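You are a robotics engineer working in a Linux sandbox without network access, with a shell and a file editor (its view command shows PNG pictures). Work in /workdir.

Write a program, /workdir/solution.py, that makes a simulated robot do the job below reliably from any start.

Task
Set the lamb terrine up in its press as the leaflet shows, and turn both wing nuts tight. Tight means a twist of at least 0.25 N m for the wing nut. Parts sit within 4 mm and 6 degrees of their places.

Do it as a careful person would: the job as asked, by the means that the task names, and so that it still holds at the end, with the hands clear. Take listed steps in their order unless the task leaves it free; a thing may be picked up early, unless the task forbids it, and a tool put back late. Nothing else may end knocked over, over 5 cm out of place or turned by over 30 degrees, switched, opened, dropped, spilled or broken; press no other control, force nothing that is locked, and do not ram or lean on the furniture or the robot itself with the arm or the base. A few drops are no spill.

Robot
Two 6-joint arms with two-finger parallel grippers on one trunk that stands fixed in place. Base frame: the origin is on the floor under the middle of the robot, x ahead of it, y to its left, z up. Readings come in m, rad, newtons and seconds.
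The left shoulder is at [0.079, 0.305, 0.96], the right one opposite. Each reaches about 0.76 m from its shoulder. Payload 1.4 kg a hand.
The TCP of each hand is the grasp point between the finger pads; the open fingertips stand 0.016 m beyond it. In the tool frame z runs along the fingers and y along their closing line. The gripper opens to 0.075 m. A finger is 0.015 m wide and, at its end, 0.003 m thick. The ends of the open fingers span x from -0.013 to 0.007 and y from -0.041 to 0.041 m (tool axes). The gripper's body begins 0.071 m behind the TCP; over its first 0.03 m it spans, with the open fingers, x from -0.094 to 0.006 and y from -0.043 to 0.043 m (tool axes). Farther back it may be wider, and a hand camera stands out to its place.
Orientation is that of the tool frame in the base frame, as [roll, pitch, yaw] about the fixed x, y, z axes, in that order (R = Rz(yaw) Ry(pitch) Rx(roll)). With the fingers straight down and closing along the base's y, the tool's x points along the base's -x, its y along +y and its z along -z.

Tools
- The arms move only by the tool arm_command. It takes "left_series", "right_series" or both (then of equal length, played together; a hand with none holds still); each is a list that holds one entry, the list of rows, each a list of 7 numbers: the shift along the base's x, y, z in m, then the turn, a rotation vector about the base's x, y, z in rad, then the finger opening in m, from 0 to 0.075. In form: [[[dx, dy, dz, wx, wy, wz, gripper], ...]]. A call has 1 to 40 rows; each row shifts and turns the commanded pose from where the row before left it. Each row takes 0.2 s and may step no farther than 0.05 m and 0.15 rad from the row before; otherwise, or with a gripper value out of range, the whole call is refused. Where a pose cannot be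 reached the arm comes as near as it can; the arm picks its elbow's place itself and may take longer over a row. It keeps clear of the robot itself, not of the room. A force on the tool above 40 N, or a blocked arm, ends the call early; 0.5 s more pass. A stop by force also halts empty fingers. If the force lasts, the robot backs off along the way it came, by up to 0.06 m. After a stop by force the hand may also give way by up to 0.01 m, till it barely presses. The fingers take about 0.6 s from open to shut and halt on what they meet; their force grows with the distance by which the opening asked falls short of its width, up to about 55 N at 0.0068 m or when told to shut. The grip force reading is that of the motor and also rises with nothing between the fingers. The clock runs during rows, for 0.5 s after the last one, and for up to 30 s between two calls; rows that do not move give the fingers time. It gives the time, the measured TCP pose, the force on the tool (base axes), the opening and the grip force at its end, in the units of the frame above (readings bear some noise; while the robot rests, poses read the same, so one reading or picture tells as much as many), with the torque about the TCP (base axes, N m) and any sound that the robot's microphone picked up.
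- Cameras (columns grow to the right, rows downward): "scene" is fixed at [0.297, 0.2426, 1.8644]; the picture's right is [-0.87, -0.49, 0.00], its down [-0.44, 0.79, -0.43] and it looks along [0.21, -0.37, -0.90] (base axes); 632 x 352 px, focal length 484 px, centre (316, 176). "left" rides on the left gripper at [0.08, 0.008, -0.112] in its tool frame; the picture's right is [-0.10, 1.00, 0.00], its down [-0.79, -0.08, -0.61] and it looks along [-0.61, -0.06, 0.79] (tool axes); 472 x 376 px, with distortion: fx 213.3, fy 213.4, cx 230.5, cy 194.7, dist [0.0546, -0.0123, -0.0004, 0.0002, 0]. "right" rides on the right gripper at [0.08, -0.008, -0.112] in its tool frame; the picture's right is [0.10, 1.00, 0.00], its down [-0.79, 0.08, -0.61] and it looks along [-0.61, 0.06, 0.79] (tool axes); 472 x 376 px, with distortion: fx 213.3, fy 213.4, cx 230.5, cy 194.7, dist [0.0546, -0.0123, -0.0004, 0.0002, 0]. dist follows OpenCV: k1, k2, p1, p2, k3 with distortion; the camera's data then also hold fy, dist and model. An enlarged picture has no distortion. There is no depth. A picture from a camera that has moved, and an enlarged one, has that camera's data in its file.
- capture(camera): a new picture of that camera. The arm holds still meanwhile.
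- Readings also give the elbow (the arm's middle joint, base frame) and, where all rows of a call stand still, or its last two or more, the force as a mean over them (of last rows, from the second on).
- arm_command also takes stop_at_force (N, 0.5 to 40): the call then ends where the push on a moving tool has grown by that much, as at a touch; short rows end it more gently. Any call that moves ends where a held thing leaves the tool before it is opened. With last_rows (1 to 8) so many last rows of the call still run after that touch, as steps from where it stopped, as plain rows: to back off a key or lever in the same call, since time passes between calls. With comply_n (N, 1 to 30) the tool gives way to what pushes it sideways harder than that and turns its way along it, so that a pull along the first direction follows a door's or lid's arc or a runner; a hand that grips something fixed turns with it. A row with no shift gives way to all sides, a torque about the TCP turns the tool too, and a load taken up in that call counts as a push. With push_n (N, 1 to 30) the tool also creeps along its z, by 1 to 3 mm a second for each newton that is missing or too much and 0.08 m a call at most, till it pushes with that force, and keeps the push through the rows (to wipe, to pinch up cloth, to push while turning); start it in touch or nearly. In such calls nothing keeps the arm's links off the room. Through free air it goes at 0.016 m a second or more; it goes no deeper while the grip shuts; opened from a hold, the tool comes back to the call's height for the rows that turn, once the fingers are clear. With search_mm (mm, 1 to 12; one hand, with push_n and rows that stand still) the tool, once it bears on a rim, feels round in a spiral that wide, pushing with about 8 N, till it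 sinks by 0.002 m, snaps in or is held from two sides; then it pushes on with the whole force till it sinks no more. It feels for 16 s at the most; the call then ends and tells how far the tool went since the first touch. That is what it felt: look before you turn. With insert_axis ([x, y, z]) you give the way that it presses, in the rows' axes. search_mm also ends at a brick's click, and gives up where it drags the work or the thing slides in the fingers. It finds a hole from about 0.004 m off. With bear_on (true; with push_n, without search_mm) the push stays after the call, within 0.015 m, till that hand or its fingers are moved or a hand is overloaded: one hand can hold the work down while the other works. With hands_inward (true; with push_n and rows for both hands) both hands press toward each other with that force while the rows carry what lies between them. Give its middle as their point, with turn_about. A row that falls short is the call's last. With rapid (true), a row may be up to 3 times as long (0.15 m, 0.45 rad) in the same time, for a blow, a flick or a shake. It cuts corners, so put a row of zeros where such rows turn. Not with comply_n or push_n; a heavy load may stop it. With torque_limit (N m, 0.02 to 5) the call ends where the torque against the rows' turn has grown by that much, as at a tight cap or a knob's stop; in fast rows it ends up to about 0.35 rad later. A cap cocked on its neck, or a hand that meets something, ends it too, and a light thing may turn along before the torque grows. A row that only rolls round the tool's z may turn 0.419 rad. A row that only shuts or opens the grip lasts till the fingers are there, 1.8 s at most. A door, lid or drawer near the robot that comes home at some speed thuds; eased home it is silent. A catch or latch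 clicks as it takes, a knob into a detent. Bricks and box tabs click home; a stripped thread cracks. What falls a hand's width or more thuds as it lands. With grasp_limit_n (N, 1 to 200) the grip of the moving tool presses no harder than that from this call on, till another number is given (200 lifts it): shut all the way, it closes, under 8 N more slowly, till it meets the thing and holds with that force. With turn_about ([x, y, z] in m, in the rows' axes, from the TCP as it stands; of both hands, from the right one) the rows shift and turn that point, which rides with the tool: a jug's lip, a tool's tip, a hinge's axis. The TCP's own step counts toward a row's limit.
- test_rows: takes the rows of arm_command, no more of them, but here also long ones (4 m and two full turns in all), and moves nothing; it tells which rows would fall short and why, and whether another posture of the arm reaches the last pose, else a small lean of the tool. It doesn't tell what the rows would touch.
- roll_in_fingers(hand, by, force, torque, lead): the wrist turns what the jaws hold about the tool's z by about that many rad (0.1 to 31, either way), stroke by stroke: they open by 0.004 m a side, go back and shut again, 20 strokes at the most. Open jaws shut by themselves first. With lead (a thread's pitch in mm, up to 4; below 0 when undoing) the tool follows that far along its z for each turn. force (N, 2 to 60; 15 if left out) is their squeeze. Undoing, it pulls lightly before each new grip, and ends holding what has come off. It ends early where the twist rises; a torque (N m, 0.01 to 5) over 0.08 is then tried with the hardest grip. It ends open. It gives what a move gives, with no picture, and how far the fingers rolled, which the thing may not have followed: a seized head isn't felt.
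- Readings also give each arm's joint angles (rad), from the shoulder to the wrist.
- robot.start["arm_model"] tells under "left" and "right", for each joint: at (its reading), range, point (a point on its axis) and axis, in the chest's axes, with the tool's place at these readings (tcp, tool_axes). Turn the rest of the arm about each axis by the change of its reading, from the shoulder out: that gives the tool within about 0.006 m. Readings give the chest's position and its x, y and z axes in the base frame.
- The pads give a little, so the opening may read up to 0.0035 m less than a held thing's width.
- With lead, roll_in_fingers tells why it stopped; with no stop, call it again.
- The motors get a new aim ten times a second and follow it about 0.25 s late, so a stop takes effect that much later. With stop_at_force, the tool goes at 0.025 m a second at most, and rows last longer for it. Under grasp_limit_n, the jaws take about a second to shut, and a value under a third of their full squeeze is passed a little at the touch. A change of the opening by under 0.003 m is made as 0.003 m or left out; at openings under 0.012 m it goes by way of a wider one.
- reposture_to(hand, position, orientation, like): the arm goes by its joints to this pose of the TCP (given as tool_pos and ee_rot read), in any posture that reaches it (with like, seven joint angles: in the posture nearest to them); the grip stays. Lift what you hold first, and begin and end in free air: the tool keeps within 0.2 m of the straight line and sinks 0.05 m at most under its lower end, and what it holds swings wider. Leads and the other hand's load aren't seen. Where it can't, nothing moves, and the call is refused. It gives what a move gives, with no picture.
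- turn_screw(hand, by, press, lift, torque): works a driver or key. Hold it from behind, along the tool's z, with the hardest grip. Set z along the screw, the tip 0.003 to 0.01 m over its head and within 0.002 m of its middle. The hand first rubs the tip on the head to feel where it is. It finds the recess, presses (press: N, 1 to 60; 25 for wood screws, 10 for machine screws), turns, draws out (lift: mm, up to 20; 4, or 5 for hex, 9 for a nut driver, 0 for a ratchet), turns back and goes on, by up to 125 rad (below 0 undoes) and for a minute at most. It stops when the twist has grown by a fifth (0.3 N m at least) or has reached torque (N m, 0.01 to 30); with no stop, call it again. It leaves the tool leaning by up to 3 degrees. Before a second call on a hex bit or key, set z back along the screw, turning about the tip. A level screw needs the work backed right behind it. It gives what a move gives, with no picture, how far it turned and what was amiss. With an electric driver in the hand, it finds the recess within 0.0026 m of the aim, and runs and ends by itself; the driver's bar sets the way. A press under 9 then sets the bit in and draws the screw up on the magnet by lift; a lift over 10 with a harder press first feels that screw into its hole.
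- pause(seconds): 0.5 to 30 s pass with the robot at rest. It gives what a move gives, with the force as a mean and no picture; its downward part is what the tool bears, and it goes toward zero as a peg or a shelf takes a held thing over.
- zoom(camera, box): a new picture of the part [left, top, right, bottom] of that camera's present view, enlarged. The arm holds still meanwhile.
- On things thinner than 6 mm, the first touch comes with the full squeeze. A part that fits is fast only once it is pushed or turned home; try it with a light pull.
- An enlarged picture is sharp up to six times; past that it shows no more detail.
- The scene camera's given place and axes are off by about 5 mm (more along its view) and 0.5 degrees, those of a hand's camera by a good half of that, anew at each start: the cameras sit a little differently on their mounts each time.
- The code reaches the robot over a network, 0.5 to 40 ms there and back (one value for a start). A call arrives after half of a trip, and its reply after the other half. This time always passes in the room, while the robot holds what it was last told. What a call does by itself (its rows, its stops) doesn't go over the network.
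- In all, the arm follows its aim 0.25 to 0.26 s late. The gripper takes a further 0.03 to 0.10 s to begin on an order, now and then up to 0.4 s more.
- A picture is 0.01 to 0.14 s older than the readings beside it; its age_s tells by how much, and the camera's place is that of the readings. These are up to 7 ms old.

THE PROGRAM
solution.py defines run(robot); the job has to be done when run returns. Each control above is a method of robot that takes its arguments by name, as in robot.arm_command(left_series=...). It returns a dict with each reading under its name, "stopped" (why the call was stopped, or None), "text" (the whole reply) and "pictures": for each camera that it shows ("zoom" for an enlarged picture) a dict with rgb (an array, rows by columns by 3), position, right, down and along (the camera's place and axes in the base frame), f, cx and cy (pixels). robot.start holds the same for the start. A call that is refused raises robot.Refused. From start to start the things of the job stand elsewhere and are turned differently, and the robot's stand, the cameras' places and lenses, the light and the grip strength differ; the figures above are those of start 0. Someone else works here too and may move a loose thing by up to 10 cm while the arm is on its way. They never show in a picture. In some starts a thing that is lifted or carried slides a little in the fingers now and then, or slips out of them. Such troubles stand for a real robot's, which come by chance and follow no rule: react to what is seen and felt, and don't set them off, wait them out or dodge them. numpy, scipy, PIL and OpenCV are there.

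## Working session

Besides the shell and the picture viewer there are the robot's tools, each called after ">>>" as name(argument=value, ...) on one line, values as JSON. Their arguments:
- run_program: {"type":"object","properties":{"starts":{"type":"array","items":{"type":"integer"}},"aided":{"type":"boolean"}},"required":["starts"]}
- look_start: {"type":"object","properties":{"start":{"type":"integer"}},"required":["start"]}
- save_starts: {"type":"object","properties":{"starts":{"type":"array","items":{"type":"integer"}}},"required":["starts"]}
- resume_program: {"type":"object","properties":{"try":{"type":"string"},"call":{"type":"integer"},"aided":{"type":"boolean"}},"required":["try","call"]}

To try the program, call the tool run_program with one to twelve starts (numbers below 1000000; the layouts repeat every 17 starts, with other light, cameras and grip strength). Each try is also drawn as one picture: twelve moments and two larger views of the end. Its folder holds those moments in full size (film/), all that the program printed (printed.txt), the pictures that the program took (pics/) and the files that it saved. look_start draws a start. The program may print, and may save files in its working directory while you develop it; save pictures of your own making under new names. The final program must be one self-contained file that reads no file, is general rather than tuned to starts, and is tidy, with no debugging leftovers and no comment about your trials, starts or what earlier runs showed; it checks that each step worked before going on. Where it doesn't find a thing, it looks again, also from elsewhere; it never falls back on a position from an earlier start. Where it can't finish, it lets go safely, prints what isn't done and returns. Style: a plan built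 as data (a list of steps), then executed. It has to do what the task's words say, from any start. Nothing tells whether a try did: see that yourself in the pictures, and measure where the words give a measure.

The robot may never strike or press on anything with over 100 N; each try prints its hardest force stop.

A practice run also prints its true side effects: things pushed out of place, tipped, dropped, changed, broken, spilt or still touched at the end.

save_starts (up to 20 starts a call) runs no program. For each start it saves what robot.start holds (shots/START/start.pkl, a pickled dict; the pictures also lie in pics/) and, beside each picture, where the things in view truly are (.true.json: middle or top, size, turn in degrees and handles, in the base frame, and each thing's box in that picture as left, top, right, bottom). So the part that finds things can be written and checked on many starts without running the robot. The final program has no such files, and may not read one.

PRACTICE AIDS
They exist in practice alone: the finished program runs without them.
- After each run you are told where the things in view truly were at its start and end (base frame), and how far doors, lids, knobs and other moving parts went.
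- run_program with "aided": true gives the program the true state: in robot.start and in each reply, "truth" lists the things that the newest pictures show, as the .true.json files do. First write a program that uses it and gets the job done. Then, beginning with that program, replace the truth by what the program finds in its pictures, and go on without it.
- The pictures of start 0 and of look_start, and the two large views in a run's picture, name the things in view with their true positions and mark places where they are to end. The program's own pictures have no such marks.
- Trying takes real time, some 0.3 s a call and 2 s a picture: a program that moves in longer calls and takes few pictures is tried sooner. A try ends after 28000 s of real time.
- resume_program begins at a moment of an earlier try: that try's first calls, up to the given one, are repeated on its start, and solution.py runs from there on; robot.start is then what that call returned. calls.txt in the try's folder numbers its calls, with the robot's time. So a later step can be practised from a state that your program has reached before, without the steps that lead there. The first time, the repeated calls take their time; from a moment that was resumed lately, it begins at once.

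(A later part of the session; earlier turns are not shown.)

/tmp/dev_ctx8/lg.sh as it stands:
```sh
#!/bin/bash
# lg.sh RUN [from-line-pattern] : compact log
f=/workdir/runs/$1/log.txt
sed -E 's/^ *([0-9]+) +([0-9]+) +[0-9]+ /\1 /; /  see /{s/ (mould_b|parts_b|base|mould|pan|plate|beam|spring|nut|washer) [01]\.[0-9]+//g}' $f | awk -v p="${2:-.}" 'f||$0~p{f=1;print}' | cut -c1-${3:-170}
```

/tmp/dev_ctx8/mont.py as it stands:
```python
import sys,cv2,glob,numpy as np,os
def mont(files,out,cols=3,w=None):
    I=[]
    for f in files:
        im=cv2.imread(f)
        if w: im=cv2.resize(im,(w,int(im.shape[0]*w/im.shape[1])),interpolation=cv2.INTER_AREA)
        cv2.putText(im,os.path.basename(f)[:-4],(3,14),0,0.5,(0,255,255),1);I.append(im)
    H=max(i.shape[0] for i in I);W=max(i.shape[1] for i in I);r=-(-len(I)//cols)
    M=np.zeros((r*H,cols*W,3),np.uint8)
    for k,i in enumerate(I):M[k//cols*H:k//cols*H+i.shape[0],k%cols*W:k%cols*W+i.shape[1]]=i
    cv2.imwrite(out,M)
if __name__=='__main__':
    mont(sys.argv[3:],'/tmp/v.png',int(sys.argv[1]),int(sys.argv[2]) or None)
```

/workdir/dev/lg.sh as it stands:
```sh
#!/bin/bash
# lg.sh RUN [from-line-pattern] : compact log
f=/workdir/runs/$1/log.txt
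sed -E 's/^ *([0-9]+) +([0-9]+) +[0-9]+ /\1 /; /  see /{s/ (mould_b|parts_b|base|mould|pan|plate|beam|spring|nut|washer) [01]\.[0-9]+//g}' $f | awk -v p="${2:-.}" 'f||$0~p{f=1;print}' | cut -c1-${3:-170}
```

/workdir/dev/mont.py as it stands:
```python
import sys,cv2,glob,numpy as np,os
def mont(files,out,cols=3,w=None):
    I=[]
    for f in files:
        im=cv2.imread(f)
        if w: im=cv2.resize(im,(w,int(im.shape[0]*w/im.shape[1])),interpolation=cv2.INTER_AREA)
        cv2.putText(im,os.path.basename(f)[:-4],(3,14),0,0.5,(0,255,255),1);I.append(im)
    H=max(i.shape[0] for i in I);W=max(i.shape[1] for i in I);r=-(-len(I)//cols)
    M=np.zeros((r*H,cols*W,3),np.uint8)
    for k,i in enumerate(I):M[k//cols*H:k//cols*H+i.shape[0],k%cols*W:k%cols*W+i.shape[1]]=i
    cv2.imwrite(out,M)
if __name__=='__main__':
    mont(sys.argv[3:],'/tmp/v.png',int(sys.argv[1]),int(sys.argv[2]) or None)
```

>>> run_program(starts=[7,12,2,8,13], aided=true)

```text
start 7: the program ran to its end; ended at 1575 s after 1090 calls; force stops 0; side effects: none; picture: runs/022_start7/film.png
truly, at the start (base frame, m): press base middle [0.684, 0.059, 0.816], turned -88.0 degrees; drip pan middle [0.52, 0.215, 0.748], turned -90.0 degrees; terrine mould middle [0.405, 0.22, 0.77], turned -90.0 degrees; pressing plate middle [0.465, 0.073, 0.758], turned 0.0 degrees; press beam middle [0.533, -0.125, 0.748], turned -90.0 degrees; press spring middle [0.582, 0.023, 0.745], turned 1.0 degrees; thick washer middle [0.465, -0.16, 0.749], turned 90.0 degrees; press spring middle [0.486, -0.035, 0.755], turned 49.0 degrees; thick washer middle [0.465, -0.22, 0.749], turned 90.0 degrees; wing nut middle [0.578, -0.17, 0.738], turned 91.0 degrees; wing nut middle [0.393, -0.032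, 0.748], turned -13.0 degrees; spout cap middle [0.392, 0.46, 0.748], turned 90.0 degrees; mixing wheel middle [0.392, 0.375, 0.754], turned 90.0 degrees; drying board middle [0.437, 0.42, 0.739], turned -90.0 degrees; shaker lid middle [0.477, 0.468, 0.766], turned 90.0 degrees; sealing ring middle [0.477, 0.375, 0.75], turned 90.0 degrees
truly, at the end (base frame, m): press base middle [0.424, 0.17, 0.826], turned -90.0 degrees; drip pan middle [0.423, 0.171, 0.773], turned 90.0 degrees; terrine mould middle [0.422, 0.172, 0.799], turned -90.0 degrees; pressing plate middle [0.421, 0.171, 0.834], turned 90.0 degrees; press beam middle [0.424, 0.17, 0.86], turned -90.0 degrees; press spring middle [0.424, 0.278, 0.883], turned 73.0 degrees; thick washer middle [0.424, 0.279, 0.899], turned 120.0 degrees; press spring middle [0.423, 0.063, 0.882], turned 18.0 degrees; thick washer middle [0.424, 0.063, 0.899], turned 169.0 degrees; wing nut middle [0.424, 0.062, 0.91], turned 142.0 degrees; wing nut middle [0.423, 0.278, 0.911], turned 171.0 degrees; spout cap middle [0.392, 0.46, 0.748], turned 90.0 degrees; mixing wheel middle [0.392, 0.375, 0.754], turned 90.0 degrees; drying board middle [0.437, 0.42, 0.739], turned -90.0 degrees

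start 12: the program ran to its end; ended at 1510 s after 1043 calls; force stops 0; side effects: none; picture: runs/022_start12/film.png
truly, at the start (base frame, m): press base middle [0.582, 0.051, 0.816], turned 94.0 degrees; drip pan middle [0.42, 0.215, 0.748], turned -90.0 degrees; terrine mould middle [0.305, 0.22, 0.77], turned -90.0 degrees; pressing plate middle [0.365, 0.073, 0.758], turned 0.0 degrees; press beam middle [0.433, -0.125, 0.748], turned -90.0 degrees; press spring middle [0.422, 0.023, 0.745], turned 95.0 degrees; thick washer middle [0.365, -0.16, 0.749], turned 90.0 degrees; press spring middle [0.367, -0.016, 0.755], turned -99.0 degrees; thick washer middle [0.365, -0.22, 0.749], turned 90.0 degrees; wing nut middle [0.293, -0.1, 0.748], turned 151.0 degrees; wing nut middle [0.309, -0.243, 0.748], turned 124.0 degrees; spout cap middle [0.292, 0.46, 0.748], turned 90.0 degrees; shaker lid middle [0.377, 0.468, 0.766], turned 90.0 degrees; mixing wheel middle [0.292, 0.375, 0.754], turned 90.0 degrees; press parts board middle [0.365, -0.125, 0.743], turned -90.0 degrees; drying board middle [0.337, 0.42, 0.739], turned -90.0 degrees
truly, at the end (base frame, m): press base middle [0.411, 0.178, 0.826], turned 90.0 degrees; drip pan middle [0.41, 0.177, 0.773], turned -91.0 degrees; terrine mould middle [0.408, 0.178, 0.799], turned -90.0 degrees; pressing plate middle [0.408, 0.178, 0.834], turned -90.0 degrees; press beam middle [0.41, 0.179, 0.86], turned -91.0 degrees; press spring middle [0.411, 0.286, 0.882], turned -11.0 degrees; thick washer middle [0.411, 0.286, 0.899], turned 120.0 degrees; press spring middle [0.409, 0.07, 0.883], turned -126.0 degrees; thick washer middle [0.409, 0.07, 0.899], turned -127.0 degrees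; wing nut middle [0.412, 0.286, 0.91], turned -11.0 degrees; wing nut middle [0.41, 0.07, 0.911], turned -29.0 degrees; spout cap middle [0.292, 0.46, 0.748], turned 90.0 degrees; goat cheese round middle [0.267, 0.673, 0.748], turned 90.0 degrees; mixing wheel middle [0.292, 0.375, 0.754], turned 90.0 degrees; shaker lid middle [0.377, 0.468, 0.766], turned 90.0 degrees; drying board middle [0.337, 0.42, 0.739], turned -90.0 degrees

start 2: the program ran to its end; ended at 1949 s after 1384 calls; force stops 0; side effects: none; picture: runs/022_start2/film.png
truly, at the start (base frame, m): press base middle [0.625, -0.158, 0.816], turned -93.0 degrees; drip pan middle [0.47, 0.165, 0.748], turned -90.0 degrees; terrine mould middle [0.355, 0.17, 0.77], turned -90.0 degrees; pressing plate middle [0.415, 0.024, 0.758], turned 0.0 degrees; press beam middle [0.483, -0.175, 0.748], turned -90.0 degrees; press spring middle [0.401, -0.02, 0.745], turned -56.0 degrees; thick washer middle [0.415, -0.21, 0.749], turned 90.0 degrees; press spring middle [0.415, -0.145, 0.755], turned 90.0 degrees; thick washer middle [0.415, -0.27, 0.749], turned 90.0 degrees; wing nut middle [0.307, -0.17, 0.739], turned 10.0 degrees; wing nut middle [0.372, -0.185, 0.748], turned -55.0 degrees; spout cap middle [0.342, 0.41, 0.748], turned 90.0 degrees; mixing wheel middle [0.342, 0.325, 0.754], turned 90.0 degrees; shaker lid middle [0.427, 0.418, 0.766], turned 90.0 degrees; drying board middle [0.387, 0.37, 0.739], turned -90.0 degrees; sealing ring middle [0.427, 0.325, 0.75], turned 90.0 degrees
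truly, at the end (base frame, m): press base middle [0.38, 0.119, 0.826], turned -94.0 degrees; drip pan middle [0.381, 0.119, 0.773], turned -93.0 degrees; terrine mould middle [0.382, 0.119, 0.799], turned -93.0 degrees; pressing plate middle [0.382, 0.118, 0.834], turned -93.0 degrees; press beam middle [0.38, 0.118, 0.86], turned -94.0 degrees; thick washer middle [0.387, 0.226, 0.902], turned 84.0 degrees; press spring middle [0.373, 0.011, 0.882], turned 105.0 degrees; thick washer middle [0.374, 0.011, 0.898], turned 121.0 degrees; wing nut middle [0.388, 0.227, 0.913], turned 135.0 degrees; wing nut middle [0.373, 0.011, 0.91], turned 171.0 degrees; goat cheese round middle [0.317, 0.623, 0.748], turned 90.0 degrees; spout cap middle [0.342, 0.41, 0.748], turned 90.0 degrees; mixing wheel middle [0.342, 0.325, 0.754], turned 90.0 degrees; shaker lid middle [0.427, 0.418, 0.766], turned 90.0 degrees; drying board middle [0.387, 0.37, 0.739], turned -90.0 degrees; lamb patty middle [0.417, 0.657, 0.747], turned 90.0 degrees

start 8: the program ran to its end; ended at 1515 s after 1046 calls; force stops 0; side effects: none; picture: runs/022_start8/film.png
truly, at the start (base frame, m): press base middle [0.635, 0.047, 0.816], turned -92.0 degrees; drip pan middle [0.463, 0.206, 0.748], turned -95.0 degrees; terrine mould middle [0.327, 0.217, 0.77], turned -98.0 degrees; pressing plate middle [0.397, 0.069, 0.758], turned -5.0 degrees; press beam middle [0.483, -0.125, 0.748], turned -90.0 degrees; press spring middle [0.543, -0.106, 0.739], turned 87.0 degrees; thick washer middle [0.415, -0.16, 0.749], turned 90.0 degrees; press spring middle [0.443, -0.072, 0.755], turned 2.0 degrees; thick washer middle [0.415, -0.22, 0.749], turned 90.0 degrees;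 wing nut middle [0.377, -0.096, 0.748], turned 86.0 degrees; wing nut middle [0.306, -0.025, 0.739], turned 81.0 degrees; mould board middle [0.405, 0.171, 0.735], turned -95.0 degrees; press parts board middle [0.415, -0.125, 0.743], turned -90.0 degrees; mixing wheel middle [0.342, 0.375, 0.754], turned 90.0 degrees; sealing ring middle [0.427, 0.375, 0.75], turned 90.0 degrees; shaker beaker middle [0.53, 0.37, 0.796], turned -90.0 degrees
truly, at the end (base frame, m): press base middle [0.429, 0.176, 0.826], turned -99.0 degrees; drip pan middle [0.429, 0.176, 0.773], turned 81.0 degrees; terrine mould middle [0.428, 0.175, 0.799], turned 82.0 degrees; pressing plate middle [0.428, 0.177, 0.834], turned 82.0 degrees; press beam middle [0.429, 0.177, 0.86], turned -99.0 degrees; press spring middle [0.413, 0.07, 0.883], turned 50.0 degrees; thick washer middle [0.446, 0.283, 0.899], turned 122.0 degrees; thick washer middle [0.412, 0.069, 0.899], turned 121.0 degrees; wing nut middle [0.413, 0.069, 0.911], turned 131.0 degrees; wing nut middle [0.446, 0.283, 0.911], turned -8.0 degrees; spout cap middle [0.342, 0.46, 0.748], turned 90.0 degrees; mixing wheel middle [0.342, 0.375, 0.754], turned 90.0 degrees; drying board middle [0.387, 0.42, 0.739], turned -90.0 degrees; shaker lid middle [0.427, 0.468, 0.766], turned 90.0 degrees; tea towel middle [0.438, -0.429, 0.759], its own corners [[0.587, -0.384, 0.737], [0.45, -0.407, 0.737], [0.318, -0.503, 0.748], [0.409, -0.442, 0.788]], 19% lying open; sealing ring middle [0.427, 0.375, 0.75], turned 90.0 degrees

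start 13: the program ran to its end; ended at 1758 s after 1183 calls; force stops 0; side effects: none; picture: runs/022_start13/film.png
truly, at the start (base frame, m): press base middle [0.63, 0.08, 0.816], turned 97.0 degrees; drip pan middle [0.464, 0.221, 0.748], turned -90.0 degrees; terrine mould middle [0.349, 0.226, 0.77], turned -90.0 degrees; pressing plate middle [0.409, 0.079, 0.758], turned 0.0 degrees; press beam middle [0.483, -0.125, 0.748], turned -90.0 degrees; press spring middle [0.512, 0.107, 0.755], turned -112.0 degrees; thick washer middle [0.415, -0.16, 0.749], turned 90.0 degrees; press spring middle [0.51, 0.026, 0.744], turned 44.0 degrees; thick washer middle [0.415, -0.22, 0.749], turned 90.0 degrees; wing nut middle [0.527, -0.118, 0.738], turned 90.0 degrees; wing nut middle [0.367, -0.075, 0.748], turned -91.0 degrees; press parts board middle [0.415, -0.125, 0.743], turned -90.0 degrees; spout cap middle [0.342, 0.46, 0.748], turned 90.0 degrees; mixing wheel middle [0.342, 0.375, 0.754], turned 90.0 degrees; shaker lid middle [0.427, 0.468, 0.766], turned 90.0 degrees; drying board middle [0.387, 0.42, 0.739], turned -90.0 degrees
truly, at the end (base frame, m): press base middle [0.368, 0.188, 0.826], turned 88.0 degrees; drip pan middle [0.369, 0.189, 0.773], turned -92.0 degrees; terrine mould middle [0.37, 0.19, 0.799], turned -92.0 degrees; pressing plate middle [0.37, 0.191, 0.834], turned -92.0 degrees; press beam middle [0.368, 0.188, 0.86], turned -91.0 degrees; press spring middle [0.371, 0.296, 0.883], turned -83.0 degrees; thick washer middle [0.371, 0.296, 0.899], turned 126.0 degrees; press spring middle [0.366, 0.08, 0.882], turned 114.0 degrees; thick washer middle [0.365, 0.081, 0.899], turned -169.0 degrees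; wing nut middle [0.365, 0.08, 0.911], turned 6.0 degrees; wing nut middle [0.371, 0.296, 0.911], turned 169.0 degrees; spout cap middle [0.342, 0.46, 0.748], turned 90.0 degrees; mixing wheel middle [0.342, 0.375, 0.754], turned 90.0 degrees; drying board middle [0.387, 0.42, 0.739], turned -90.0 degrees; shaker lid middle [0.427, 0.468, 0.766], turned 90.0 degrees; tea towel middle [0.438, -0.429, 0.759], its own corners [[0.587, -0.384, 0.737], [0.45, -0.407, 0.737], [0.318, -0.503, 0.748], [0.409, -0.442, 0.788]], 19% lying open
```

```bash
cd /workdir/dev; for s in 7 12 2 8 13; do echo "== $s"; ./lg.sh 022_start$s | grep -E "STEP|PRINT|END|STOPPED|RESYNC|TEXT" | cut -c1-130; done
```

```text
== 7
0 STEP stand the base within reach True
167 STEP set the drip pan on the base False
220 STEP set the mould in the pan False
260 STEP lay the pressing plate on the terrine False
319 STEP lay the beam over the posts False
336 RESYNC right [  3.53  20.37 -27.7    1.79   2.2   -6.36]
408 STEP put the first spring on False
473 STEP put the second spring on False
534 STEP put the first washer on False
591 STEP put the second washer on False
643 STEP start the first wing nut False
727 STEP start the second wing nut False
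814 STEP run the wing nuts down False
909 RESYNC left [ 23.54  28.25 -92.74  85.2   -2.42 -13.1 ]
964 PRINT run the wing nuts down: the fingers missed the nut's wings
964 STEP run the wing nuts down 1
1038 STEP turn both wing nuts tight False
1047 PRINT turn both wing nuts tight: the fingers missed the nut's wings
1047 STEP turn both wing nuts tight 1
1072 STOPPED stopped in row 3 (left hand): the torque grew by the amount asked; the commanded pose is now the measured one
1072 TEXT ['stopped in row 3 (left hand): the torque grew by the amount asked; the commanded pose is now the measured one']
1084 STOPPED stopped in row 3 (left hand): the torque grew by the amount asked; the commanded pose is now the measured one
1084 TEXT ['stopped in row 3 (left hand): the torque grew by the amount asked; the commanded pose is now the measured one']
== 12
0 STEP stand the base within reach True
143 STEP set the drip pan on the base False
204 STEP set the mould in the pan False
242 STEP lay the pressing plate on the terrine False
321 STEP lay the beam over the posts False
380 STEP put the first spring on False
440 STEP put the second spring on False
508 STEP put the first washer on False
564 STEP put the second washer on False
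619 STEP start the first wing nut False
699 STEP start the second wing nut False
817 STEP run the wing nuts down False
1010 STOPPED stopped in row 30 (left hand): the torque grew by the amount asked; the commanded pose is now the measured one
1010 TEXT ['stopped in row 30 (left hand): the torque grew by the amount asked; the commanded pose is now the measured one']
1013 STEP turn both wing nuts tight False
1023 STOPPED stopped in row 2 (left hand): the torque grew by the amount asked; the commanded pose is now the measured one
1023 TEXT ['stopped in row 2 (left hand): the torque grew by the amount asked; the commanded pose is now the measured one']
1036 STOPPED stopped in row 3 (left hand): the torque grew by the amount asked; the commanded pose is now the measured one
1036 TEXT ['stopped in row 3 (left hand): the torque grew by the amount asked; the commanded pose is now the measured one']
== 2
0 STEP stand the base within reach True
271 STEP set the drip pan on the base False
326 STEP set the mould in the pan False
340 PRINT set the mould in the pan: the fingers missed the mould
340 STEP set the mould in the pan 1
404 STEP lay the pressing plate on the terrine False
457 PRINT lay the pressing plate on the terrine: the plate doesn't sit in its place
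457 STEP lay the pressing plate on the terrine 1
478 STEP lay the beam over the posts False
533 STEP put the first spring on False
592 STEP put the second spring on False
648 STEP put the first washer on False
732 STEP put the second washer on False
785 STEP start the first wing nut False
864 STEP start the second wing nut False
883 PRINT start the second wing nut: the fingers missed the nut
883 STEP start the second wing nut 1
1162 STEP run the wing nuts down False
1330 STEP turn both wing nuts tight False
1352 STOPPED stopped in row 25 (left hand): the torque grew by the amount asked; the commanded pose is now the measured one
1352 TEXT ['stopped in row 25 (left hand): the torque grew by the amount asked; the commanded pose is now the measured one']
1365 STOPPED stopped in row 8 (left hand): the torque grew by the amount asked; the commanded pose is now the measured one
1365 TEXT ['stopped in row 8 (left hand): the torque grew by the amount asked; the commanded pose is now the measured one']
1378 STOPPED stopped in row 3 (left hand): the torque grew by the amount asked; the commanded pose is now the measured one
1378 TEXT ['stopped in row 3 (left hand): the torque grew by the amount asked; the commanded pose is now the measured one']
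== 8
0 STEP stand the base within reach True
141 STEP set the drip pan on the base False
186 STEP set the mould in the pan False
245 STEP lay the pressing plate on the terrine False
298 STEP lay the beam over the posts False
351 STEP put the first spring on False
411 STEP put the second spring on False
473 STEP put the first washer on False
533 STEP put the second washer on False
586 STEP start the first wing nut False
716 STEP start the second wing nut False
801 STEP run the wing nuts down False
860 STOPPED stopped in row 3 (left hand): the held thing left the tool; the commanded pose is now the measured one
860 TEXT ['stopped in row 3 (left hand): the held thing left the tool; the commanded pose is now the measured one']
860 PRINT run the wing nuts down: a move was stopped: stopped in row 3 (left hand): the held thing left the tool; the commanded po
860 STEP run the wing nuts down 1
977 STOPPED stopped in row 3 (left hand): the held thing left the tool; the commanded pose is now the measured one
977 TEXT ['stopped in row 3 (left hand): the held thing left the tool; the commanded pose is now the measured one']
977 PRINT run the wing nuts down: a move was stopped: stopped in row 3 (left hand): the held thing left the tool; the commanded po
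977 STEP run the wing nuts down 2
1040 STOPPED stopped in row 4 (left hand): the torque grew by the amount asked; the commanded pose is now the measured one
1040 TEXT ['stopped in row 4 (left hand): the torque grew by the amount asked; the commanded pose is now the measured one']
1043 PRINT Not done: run the wing nuts down; turn both wing nuts tight
== 13
0 STEP stand the base within reach True
204 STEP set the drip pan on the base False
251 STEP set the mould in the pan False
297 STEP lay the pressing plate on the terrine False
343 STEP lay the beam over the posts False
409 STEP put the first spring on False
466 STEP put the second spring on False
547 STEP put the first washer on False
616 STEP put the second washer on False
661 STEP start the first wing nut False
667 RESYNC right [  16.2   -28.99   74.78 -120.43  -73.79 -238.87]
681 PRINT start the first wing nut: the fingers missed the nut
681 STEP start the first wing nut 1
811 STEP start the second wing nut False
932 STEP run the wing nuts down False
1111 STOPPED stopped in row 25 (left hand): the torque grew by the amount asked; the commanded pose is now the measured one
1111 TEXT ['stopped in row 25 (left hand): the torque grew by the amount asked; the commanded pose is now the measured one']
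1114 STEP run the wing nuts down 1
1151 STOPPED stopped in row 2 (left hand): the torque grew by the amount asked; the commanded pose is now the measured one
1151 TEXT ['stopped in row 2 (left hand): the torque grew by the amount asked; the commanded pose is now the measured one']
1154 STEP turn both wing nuts tight False
1164 STOPPED stopped in row 7 (left hand): the torque grew by the amount asked; the commanded pose is now the measured one
1164 TEXT ['stopped in row 7 (left hand): the torque grew by the amount asked; the commanded pose is now the measured one']
1177 STOPPED stopped in row 2 (left hand): the torque grew by the amount asked; the commanded pose is now the measured one
1177 TEXT ['stopped in row 2 (left hand): the torque grew by the amount asked; the commanded pose is now the measured one']
```

View /workdir/runs/022_start7/film.png

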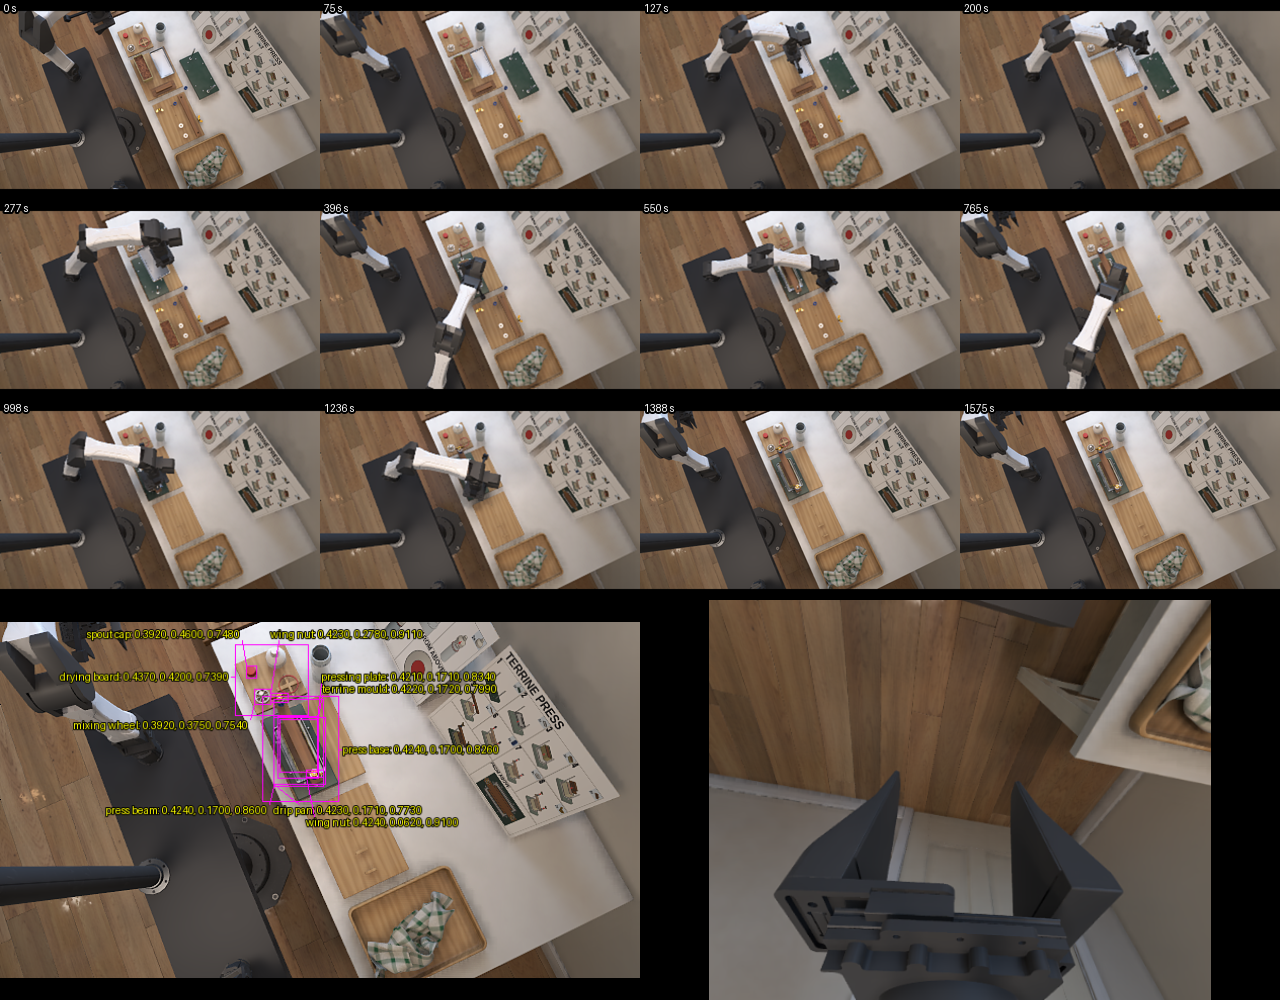

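```bash
cd /workdir/dev && cp -r /workdir/dev /tmp/dev_ctx9a; for s in 7 12 2 8 13; do tail -1 ../runs/022_start$s/log.txt; done; ./lg.sh 022_start7 "STEP run the wing" | grep -vE "bear|STATE|TEXT|settle" | cut -c1-140 | head -130
```

```text
1090  1575  2684 STATE 99 call 1090
1043  1510  2620 STATE 99 call 1043
1384  1949  3439 STATE 99 call 1384
1046  1515  2560 STATE 99 call 1046
1183  1758  2982 STATE 99 call 1183
814 STEP run the wing nuts down False
814 turn_nut nut 20 0.0018
817   see 185 left f336 z5.3 *base 0.78(5 10 -0|0/0)
818   see 186 left f1126 z1.9 *nut 0.84(7 8 1|0/0)
820   see 187 left f895 z2.6 *nut 0.88(7 8 1|0/0)
822   shut [41.6]
823   wind 181 off -0.4 1.0 0.0 yaw 0.7 M [0.14 0.36 0.09] F [ 8. -4.  2.] lag7 -0.012 gap 41.6 h 8.0
826   wind -180 off -0.4 -3.5 3.0 yaw -0.8 M [ 0.02 -0.05 -0.05] F [-1.  0. -1.] lag7 0.006 gap 65.8 h 8.0
827   see 188 left f916 z3.2 *nut 0.89(7 8 1|0/0)
830   shut [41.6]
831   wind 181 off -0.3 2.3 -2.1 yaw 1.0 M [0.12 0.22 0.07] F [-6.  4. -0.] lag7 -0.008 gap 41.6 h 6.9
834   wind -180 off -1.3 -4.8 3.1 yaw -0.5 M [-0.04 -0.01 -0.02] F [-5.  4. -0.] lag7 -0.003 gap 65.8 h 6.9
835   see 189 left f926 z2.8 *nut 0.89(7 8 0|0/0)
838   shut [41.6]
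839   wind 181 off -0.1 1.5 -1.2 yaw 0.7 M [-0.02 -0.03  0.08] F [ 5. -3. -0.] lag7 -0.011 gap 41.6 h 6.9
842   wind -180 off 1.2 -5.2 3.0 yaw -0.7 M [-0.02  0.   -0.03] F [-7.  4. -2.] lag7 0.004 gap 65.8 h 6.9
843   see 190 left f916 z3.1 *nut 0.89(7 8 1|0/0)
846   shut [41.6]
847   wind 181 off 0.3 2.6 -0.0 yaw 1.4 M [0.2  0.37 0.1 ] F [ 3. -2.  1.] lag7 -0.014 gap 41.6 h 5.9
850   wind -180 off 0.1 -6.4 3.1 yaw -0.7 M [-0.02  0.04  0.03] F [ 2. -1.  1.] lag7 -0.000 gap 65.8 h 5.9
851   see 191 left f926 z2.6 *nut 0.89(7 7 1|0/0)
854   shut [41.6]
855   wind 181 off -0.3 1.5 -0.3 yaw 1.1 M [0.13 0.33 0.11] F [ 6. -4.  0.] lag7 -0.015 gap 41.6 h 5.6
858   wind -180 off -0.4 -5.3 2.4 yaw -0.6 M [-0.01 -0.05 -0.05] F [-8.  5. -2.] lag7 -0.000 gap 65.8 h 5.6
859   see 192 left f919 z2.8 *nut 0.88(7 7 1|0/0)
862   shut [41.6]
863   wind 181 off -0.2 1.8 0.7 yaw 1.0 M [-0.03 -0.01  0.09] F [-4.  2. -1.] lag7 -0.013 gap 41.6 h 4.6
866   wind -180 off 0.3 -6.2 3.4 yaw -0.6 M [ 0.02 -0.03 -0.04] F [-1.  0. -1.] lag7 -0.001 gap 65.8 h 4.6
867   see 193 left f926 z2.8 *nut 0.88(7 7 1|0/0)
870   shut [41.6]
871   wind 181 off -0.3 2.3 -0.8 yaw 0.7 M [0.23 0.33 0.09] F [-2.  1. -1.] lag7 -0.006 gap 41.6 h 3.8
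874   wind -180 off -0.8 -6.0 2.6 yaw -0.9 M [-0.02  0.02 -0.05] F [-0. -0.  0.] lag7 0.004 gap 65.8 h 3.8
875   see 194 left f926 z2.7 *nut 0.88(7 7 1|0/0)
878   shut [41.6]
879   wind 181 off 0.1 2.6 -1.6 yaw 1.0 M [0.26 0.42 0.08] F [ 2. -1.  0.] lag7 -0.011 gap 41.6 h 3.3
882   wind -180 off -0.0 -7.8 2.8 yaw -0.7 M [-0.07  0.   -0.06] F [-0. -0. -0.] lag7 -0.002 gap 65.8 h 3.3
883   see 195 left f926 z2.8 *nut 0.88(7 7 1|0/0)
886   shut [41.6]
887   wind 181 off 0.6 3.2 0.1 yaw 1.1 M [0.31 0.5  0.13] F [ 3. -3. -0.] lag7 -0.014 gap 41.6 h 3.4
890   wind -180 off 0.5 -7.7 2.2 yaw -0.7 M [-0.05  0.01  0.  ] F [ 0.  0. -1.] lag7 -0.003 gap 65.8 h 3.4
891   see 196 left f926 z2.9 *nut 0.88(7 7 1|0/0)
894   shut [41.6]
895   wind 181 off 0.7 2.8 -0.7 yaw 0.8 M [0.35 0.4  0.05] F [-1. -0.  0.] lag7 -0.014 gap 41.6 h 2.5
898   wind -180 off 0.2 -7.7 3.7 yaw -0.8 M [-0.03  0.01 -0.04] F [-1.  1. -2.] lag7 -0.002 gap 65.8 h 2.5
899   see 197 left f936 z2.8 *nut 0.87(7 7 1|0/0)
902   shut [41.6]
903   wind 181 off -0.2 2.2 -1.1 yaw 0.9 M [-0.26 -0.17  0.1 ] F [-9.  5. -0.] lag7 -0.014 gap 41.6 h 1.7
906 turn_nut nut 20 0.0018
909 RESYNC left [ 23.54  28.25 -92.74  85.2   -2.42 -13.1 ]
910   see 198 left f358 z4.0 *base 0.89(5 10 -0|0/0)
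911   see 199 left f950 z2.3 *nut 0.82(5 11 0|0/0)
913   see 200 left f769 z2.3 *nut 0.86(5 11 0|0/0)
916   shut [41.6]
917   wind 180 off -0.0 -0.9 0.7 yaw 1.0 M [-0.1  -0.09  0.06] F [ 3. -1.  2.] lag7 -0.022 gap 41.6 h 7.2
920   wind -180 off -1.7 -4.6 -5.9 yaw -0.4 M [ 0.01 -0.01 -0.02] F [ 0. -1. -0.] lag7 -0.006 gap 65.8 h 7.2
921   see 201 left f746 z2.2 *nut 0.86(5 11 1|0/0)
924   shut [41.6]
925   wind 181 off -0.5 -0.5 2.3 yaw 1.2 M [0.04 0.58 0.09] F [-2. -1.  0.] lag7 -0.021 gap 41.6 h 6.6
928   wind -180 off -2.0 -3.5 -6.0 yaw -0.2 M [ 0.07 -0.02 -0.02] F [ 0.  0. -0.] lag7 -0.005 gap 65.8 h 6.6
929   see 202 left f740 z2.2 *nut 0.85(5 11 -0|0/0)
932   shut [41.6]
933   wind 183 off -0.3 0.4 2.0 yaw 0.9 M [ 0.02 -0.01  0.08] F [-5.  0. -0.] lag7 -0.017 gap 41.6 h 6.2
936   wind -180 off -1.5 -4.3 -5.9 yaw -0.4 M [-0.02 -0.02 -0.04] F [-2.  0. -2.] lag7 -0.003 gap 65.8 h 6.2
937   see 203 left f744 z2.3 *nut 0.85(5 10 0|0/0)
940   shut [41.6]
941   wind 182 off 0.2 0.0 2.2 yaw 1.4 M [0.03 0.14 0.08] F [-3. -0. -1.] lag7 -0.028 gap 41.6 h 5.1
944   wind -179 off -1.1 -4.5 -4.8 yaw -0.0 M [-0.05 -0.03 -0.05] F [ 0. -0. -0.] lag7 -0.011 gap 65.8 h 5.1
945   see 204 left f747 z1.8 *nut 0.86(5 10 1|0/0)
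948   shut [41.6]
949   wind 183 off -0.1 -0.6 1.8 yaw 1.0 M [-0.01  0.15  0.07] F [ 3. -1. -0.] lag7 -0.023 gap 41.6 h 5.3
952   wind -180 off -2.8 -4.8 -5.3 yaw -0.2 M [-0.07 -0.02 -0.04] F [-1. -0.  0.] lag7 -0.010 gap 65.8 h 5.3
953   see 205 left f753 z1.9 *nut 0.86(5 10 0|0/0)
956   shut [41.6]
957   wind 181 off 0.0 0.3 1.8 yaw 1.0 M [0.05 0.61 0.08] F [-0. -1. -0.] lag7 -0.025 gap 41.6 h 4.6
960   wind -179 off -2.4 -4.7 -5.8 yaw -0.1 M [ 0.06 -0.06 -0.05] F [-6. -1. -4.] lag7 -0.010 gap 65.8 h 4.6
961   see 206 left f746 z2.0 *nut 0.86(5 10 1|0/0)
964   shut [0.0]
964 PRINT run the wing nuts down: the fingers missed the nut's wings
964 STEP run the wing nuts down 1
964 free left
966 free right
979   see 207 scene f1583 z2.9
979   see 208 scene f1583 z2.4
979 turn_nut nut 20 0.0018
982   see 209 left f331 z5.1 *base 0.70(5 9 -0|0/0)
983   see 210 left f1081 z3.8 *nut 0.84(6 7 1|0/0)
985   see 211 left f876 z2.1 *nut 0.86(6 7 1|0/0)
988   shut [41.6]
989   wind 181 off 0.7 3.4 -0.5 yaw 1.0 M [0.32 0.55 0.07] F [-0.  0. -2.] lag7 -0.028 gap 41.6 h 0.9
992 turn_nut nut 20 0.0018
996   see 212 left f364 z3.2 *base 0.90(5 9 -0|0/0)
997   see 213 left f963 z1.9 *nut 0.80(5 11 -1|0/0)
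999   see 214 left f773 z2.2 *nut 0.87(5 11 -1|0/0)
1002   shut [41.6]
1003   wind 182 off -0.3 -0.6 -0.1 yaw 0.7 M [0.   0.51 0.11] F [ 3. -0.  0.] lag7 -0.029 gap 41.6 h 2.4
1006   wind -180 off -1.4 -4.8 -5.0 yaw -0.3 M [ 0.07 -0.02  0.  ] F [ 3. -1.  1.] lag7 -0.006 gap 65.8 h 2.4
1007   see 215 left f754 z2.7 *nut 0.88(5 11 -1|0/0)
1010   shut [41.6]
1011   wind 182 off -0.5 0.7 2.1 yaw 1.4 M [0.07 0.5  0.14] F [ 2. -1.  0.] lag7 -0.029 gap 41.6 h 2.3
1014   wind -180 off -1.6 -5.1 -4.2 yaw -0.1 M [-0.03  0.04 -0.05] F [ 6. -1.  1.] lag7 -0.012 gap 65.8 h 2.3
1015   see 216 left f754 z2.5 *nut 0.86(4 11 -0|0/0)
1018   shut [41.6]
1019   wind 182 off -0.6 -0.3 2.7 yaw 1.9 M [0.06 0.62 0.22] F [ 4. -1.  1.] lag7 -0.037 gap 41.6 h 3.4
1022   wind -180 off -1.0 -5.1 -4.1 yaw 0.2 M [ 0.02 -0.06 -0.04] F [-5.  0. -2.] lag7 -0.017 gap 65.8 h 3.4
1023   see 217 left f754 z2.5 *nut 0.87(4 11 1|0/0)
1026   shut [41.6]
1027   wind 182 off -0.7 0.6 1.2 yaw 1.7 M [0.06 0.28 0.29] F [-4. -0. -1.] lag7 -0.037 gap 41.6 h 1.8
1030   wind -180 off -1.7 -5.4 -5.5 yaw -0.4 M [-0.07 -0.08 -0.03] F [-4.  1. -2.] lag7 -0.008 gap 65.8 h 1.8
1031   see 218 left f750 z2.7 *nut 0.87(4 11 -1|0/0)
1034   shut [41.6]
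1035   wind 183 off -0.5 0.0 1.7 yaw 3.0 M [0.   0.4  0.47] F [ 0. -1.  0.] lag7 -0.054 gap 41.6 h 0.9
1038 STEP turn both wing nuts tight False
1038 turn_nut nut 1
1041   see 219 left f341 z5.0 *base 0.68(5 9 -0|0/0)
1042   see 220 left f1124 z3.6 *nut 0.87(6 7 2|0/0)
1044   see 221 left f894 z2.2 *nut 0.84(6 7 2|0/0)
1047   shut [0.0]
1047 PRINT turn both wing nuts tight: the fingers missed the nut's wings
1047 STEP turn both wing nuts tight 1
1047 free left
1049 free right
1062   see 222 scene f1583 z2.7
1062   see 223 scene f1583 z2.3
1062 turn_nut nut 1
1065   see 224 left f337 z4.2 *base 0.72(5 9 -0|0/0)
1066   see 225 left f1100 z2.9 *nut 0.86(6 7 2|0/0)
1068   see 226 left f871 z2.4 *nut 0.85(6 7 2|0/0)
1071   shut [41.6]
1072 STOPPED stopped in row 3 (left hand): the torque grew by the amount asked; the commanded pose is now the measured one
1072   wind 182 off -5.7 -5.5 -0.1 yaw 179.6 M [-0.05 -0.05 -0.22] F [ 0.  1. -1.] lag7 0.000 gap 41.6 h 1.2
```

```bash
cd /workdir/dev && ./lg.sh 022_start7 "^96[0-4] " | head -7| cut -c1-150; ./lg.sh 022_start7 "^104[4-7] " | head -4| cut -c1-150; ./lg.sh 022_start7 "^1072 " | grep -vE "STATE|TEXT" | cut -c1-150;  echo; ./lg.sh 022_start8 "^85[0-9] " | head -16| cut -c1-150; ./lg.sh 022_start8 "^96[5-9] " | grep -vE "STATE|TEXT" | head -70 | cut -c1-150; python mont.py 4 320 ../runs/022_start7/see{205,206,220,221}.jpg
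```

```text
960   wind -179 off -2.4 -4.7 -5.8 yaw -0.1 M [ 0.06 -0.06 -0.05] F [-6. -1. -4.] lag7 -0.010 gap 65.8 h 4.6
961   see 206 left f746 z2.0 *nut 0.86(5 10 1|0/0)
963   settle -1.6 -4.6 -5.4 a1.6 > 2x > -0.5 0.2 3.3 a0.4
964   shut [0.0]
964 PRINT run the wing nuts down: the fingers missed the nut's wings
964 STATE 12 call 964
964 STEP run the wing nuts down 1
1044   see 221 left f894 z2.2 *nut 0.84(6 7 2|0/0)
1046   settle -2.7 -6.0 -5.0 a0.4 > 2x > -0.3 0.0 2.2 a0.2
1047   shut [0.0]
1047 PRINT turn both wing nuts tight: the fingers missed the nut's wings
1072 STOPPED stopped in row 3 (left hand): the torque grew by the amount asked; the commanded pose is now the measured one
1072   wind 182 off -5.7 -5.5 -0.1 yaw 179.6 M [-0.05 -0.05 -0.22] F [ 0.  1. -1.] lag7 0.000 gap 41.6 h 1.2
1073   bear 0.0 dz [-0.]
1075 turn_nut nut 1
1078   see 227 left f366 z3.6 *base 0.84(5 9 -0|0/0)
1079   see 228 left f963 z3.3 *nut 0.88(4 11 0|0/0)
1081   see 229 left f761 z1.9 *nut 0.89(4 11 -0|0/0)
1082   settle 1.0 -1.3 1.6 a1.1 > 1x > 0.2 -0.2 0.1 a0.6
1083   shut [41.6]
1084 STOPPED stopped in row 3 (left hand): the torque grew by the amount asked; the commanded pose is now the measured one
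1084   wind 185 off -2.0 -6.1 -0.2 yaw 178.7 M [-0.06 -0.06 -0.12] F [3. 0. 1.] lag7 0.000 gap 41.6 h 0.1
1085   bear 0.0 dz [-0.2]
1087 free left
1089 free right

850   shut [41.5]
851   wind 181 off -0.4 -1.2 1.9 yaw 1.5 M [0.01 0.43 0.12] F [ 4. -1.  3.] lag7 -0.013 gap 41.5 h 4.7
852   bear 0.0 dz [0.22]
854   wind -180 off -0.6 -0.6 7.1 yaw -0.4 M [-0.08 -0.06 -0.05] F [-7. -0. -1.] lag7 0.006 gap 65.5 h 4.7
855   see 183 left f742 z2.0 *nut 0.86(9 3 1|0/0)
857   settle 0.2 0.2 7.7 a0.4 > 2x > -0.1 -0.3 2.4 a0.2
858   shut [41.5]
859   wind 181 off -0.6 -0.2 2.0 yaw 1.3 M [-0.06  0.06  0.09] F [ 0. -1.  1.] lag7 -0.010 gap 41.5 h 3.6
860 STOPPED stopped in row 3 (left hand): the held thing left the tool; the commanded pose is now the measured one
860 TEXT ['stopped in row 3 (left hand): the held thing left the tool; the commanded pose is now the measured one']
860 PRINT run the wing nuts down: a move was stopped: stopped in row 3 (left hand): the held thing left the tool; the commanded pose is now the measur
860 STATE 12 call 860
860 STEP run the wing nuts down 1
860 free left
862 free right
876   see 184 scene f1443 z5.4
966   settle -0.0 -5.8 12.6 a1.1 > 2x > -0.3 0.5 0.2 a0.3
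967   shut [41.5]
968   wind 181 off 1.1 3.3 -0.4 yaw 1.3 M [0.1  0.22 0.13] F [-1.  1. -0.] lag7 -0.013 gap 41.8 h 3.5
969   bear 0.0 dz [0.84]
971   wind -180 off -1.3 -2.3 12.9 yaw -0.9 M [-0.05 -0.05 -0.03] F [-5.  2. -1.] lag7 0.013 gap 65.8 h 3.5
972   see 201 left f935 z2.4 *nut 0.85(8 -1 1|0/0)
974   settle -1.3 -3.6 13.2 a0.9 > 2x > -0.8 -0.2 0.4 a0.3
975   shut [41.5]
976   wind 181 off 1.7 3.5 0.7 yaw 1.6 M [0.03 0.05 0.11] F [ 6. -4.  1.] lag7 -0.010 gap 41.5 h 2.9
977 STOPPED stopped in row 3 (left hand): the held thing left the tool; the commanded pose is now the measured one
977 PRINT run the wing nuts down: a move was stopped: stopped in row 3 (left hand): the held thing left the tool; the commanded pose is now the measur
977 STEP run the wing nuts down 2
977 free left
979 free right
994   see 202 scene f1443 z2.9
994   see 203 scene f1443 z2.3
994 turn_nut nut 20 0.0018
997   see 204 left f310 z2.6 *base 0.69(9 1 -1|0/0)
998   see 205 left f895 z2.4 *nut 0.85(9 3 -0|0/0)
1000   see 206 left f734 z2.5 *nut 0.89(9 4 -0|0/0)
1001   settle 0.8 -1.2 3.0 a0.4 > 1x > -0.9 -0.5 -0.9 a0.2
1002   shut [41.8]
1003   wind 181 off 0.1 0.8 0.2 yaw 0.5 M [-0.01 -0.39  0.08] F [ 5. -0.  1.] lag7 -0.008 gap 41.8 h 2.0
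1004   bear 0.0 dz [-0.11]
1006   wind -180 off -1.2 -3.0 2.3 yaw -0.9 M [ 0.02 -0.05 -0.04] F [-6. -1. -2.] lag7 0.010 gap 65.8 h 2.0
1007   see 207 left f734 z2.0 *nut 0.89(9 4 0|0/0)
1009   settle -0.6 -2.2 2.6 a0.7 > 2x > 0.3 -0.8 1.5 a0.4
1010   shut [41.8]
1011   wind 181 off -0.3 0.1 0.3 yaw 1.5 M [0.   0.12 0.11] F [ 2. -0.  1.] lag7 -0.012 gap 41.8 h 0.9
1012   bear 0.0 dz [-0.12]
1014 turn_nut nut 20 0.0018
1017   see 208 left f339 z3.4 *base 0.75(9 1 -1|0/0)
1018   see 209 left f1097 z3.6 *nut 0.82(8 -1 2|0/0)
1020   see 210 left f857 z3.1 *nut 0.84(8 -1 1|0/0)
1022   settle -0.5 0.2 3.6 a0.1 > 2x > -0.6 -0.7 1.4 a0.3
1023   shut [41.5]
1024   wind 182 off 1.3 2.9 0.4 yaw 1.2 M [0.14 0.13 0.16] F [ 0. -1.  0.] lag7 -0.014 gap 41.8 h 2.6
1025   bear 0.0 dz [0.08]
1027   wind -180 off -2.2 -1.4 5.1 yaw -0.6 M [ 0.01 -0.05 -0.09] F [ 2. -1.  1.] lag7 0.005 gap 65.8 h 2.6
1028   see 211 left f886 z3.1 *nut 0.85(8 -1 1|0/0)
1030   settle -1.7 -2.8 5.4 a0.4 > 2x > -0.2 -0.1 -0.2 a0.2
1031   shut [41.5]
1032   wind 181 off 0.7 2.4 -0.4 yaw 2.3 M [0.25 0.45 0.19] F [ 6. -3.  1.] lag7 -0.026 gap 41.8 h 2.1
1033   bear 0.0 dz [-0.13]
1035   wind -180 off -1.6 -3.4 7.4 yaw -0.7 M [-0.1  -0.06 -0.06] F [ 0.  1. -1.] lag7 0.003 gap 65.5 h 2.1
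1036   see 212 left f895 z2.6 *nut 0.85(8 -1 2|0/0)
1038   settle -0.3 -3.6 7.6 a0.6 > 2x > -0.9 0.1 -0.7 a0.2
1039   shut [41.5]
1040 STOPPED stopped in row 4 (left hand): the torque grew by the amount asked; the commanded pose is now the measured one
1040   wind 182 off -4.7 -4.0 -0.4 yaw 170.4 M [ 0.    0.06 -0.04] F [ 0.  0. -0.] lag7 0.000 gap 41.5 h 2.1
1041   bear 0.0 dz [0.]
1043 PRINT Not done: run the wing nuts down; turn both wing nuts tight
1043 free left
1045 free right
```

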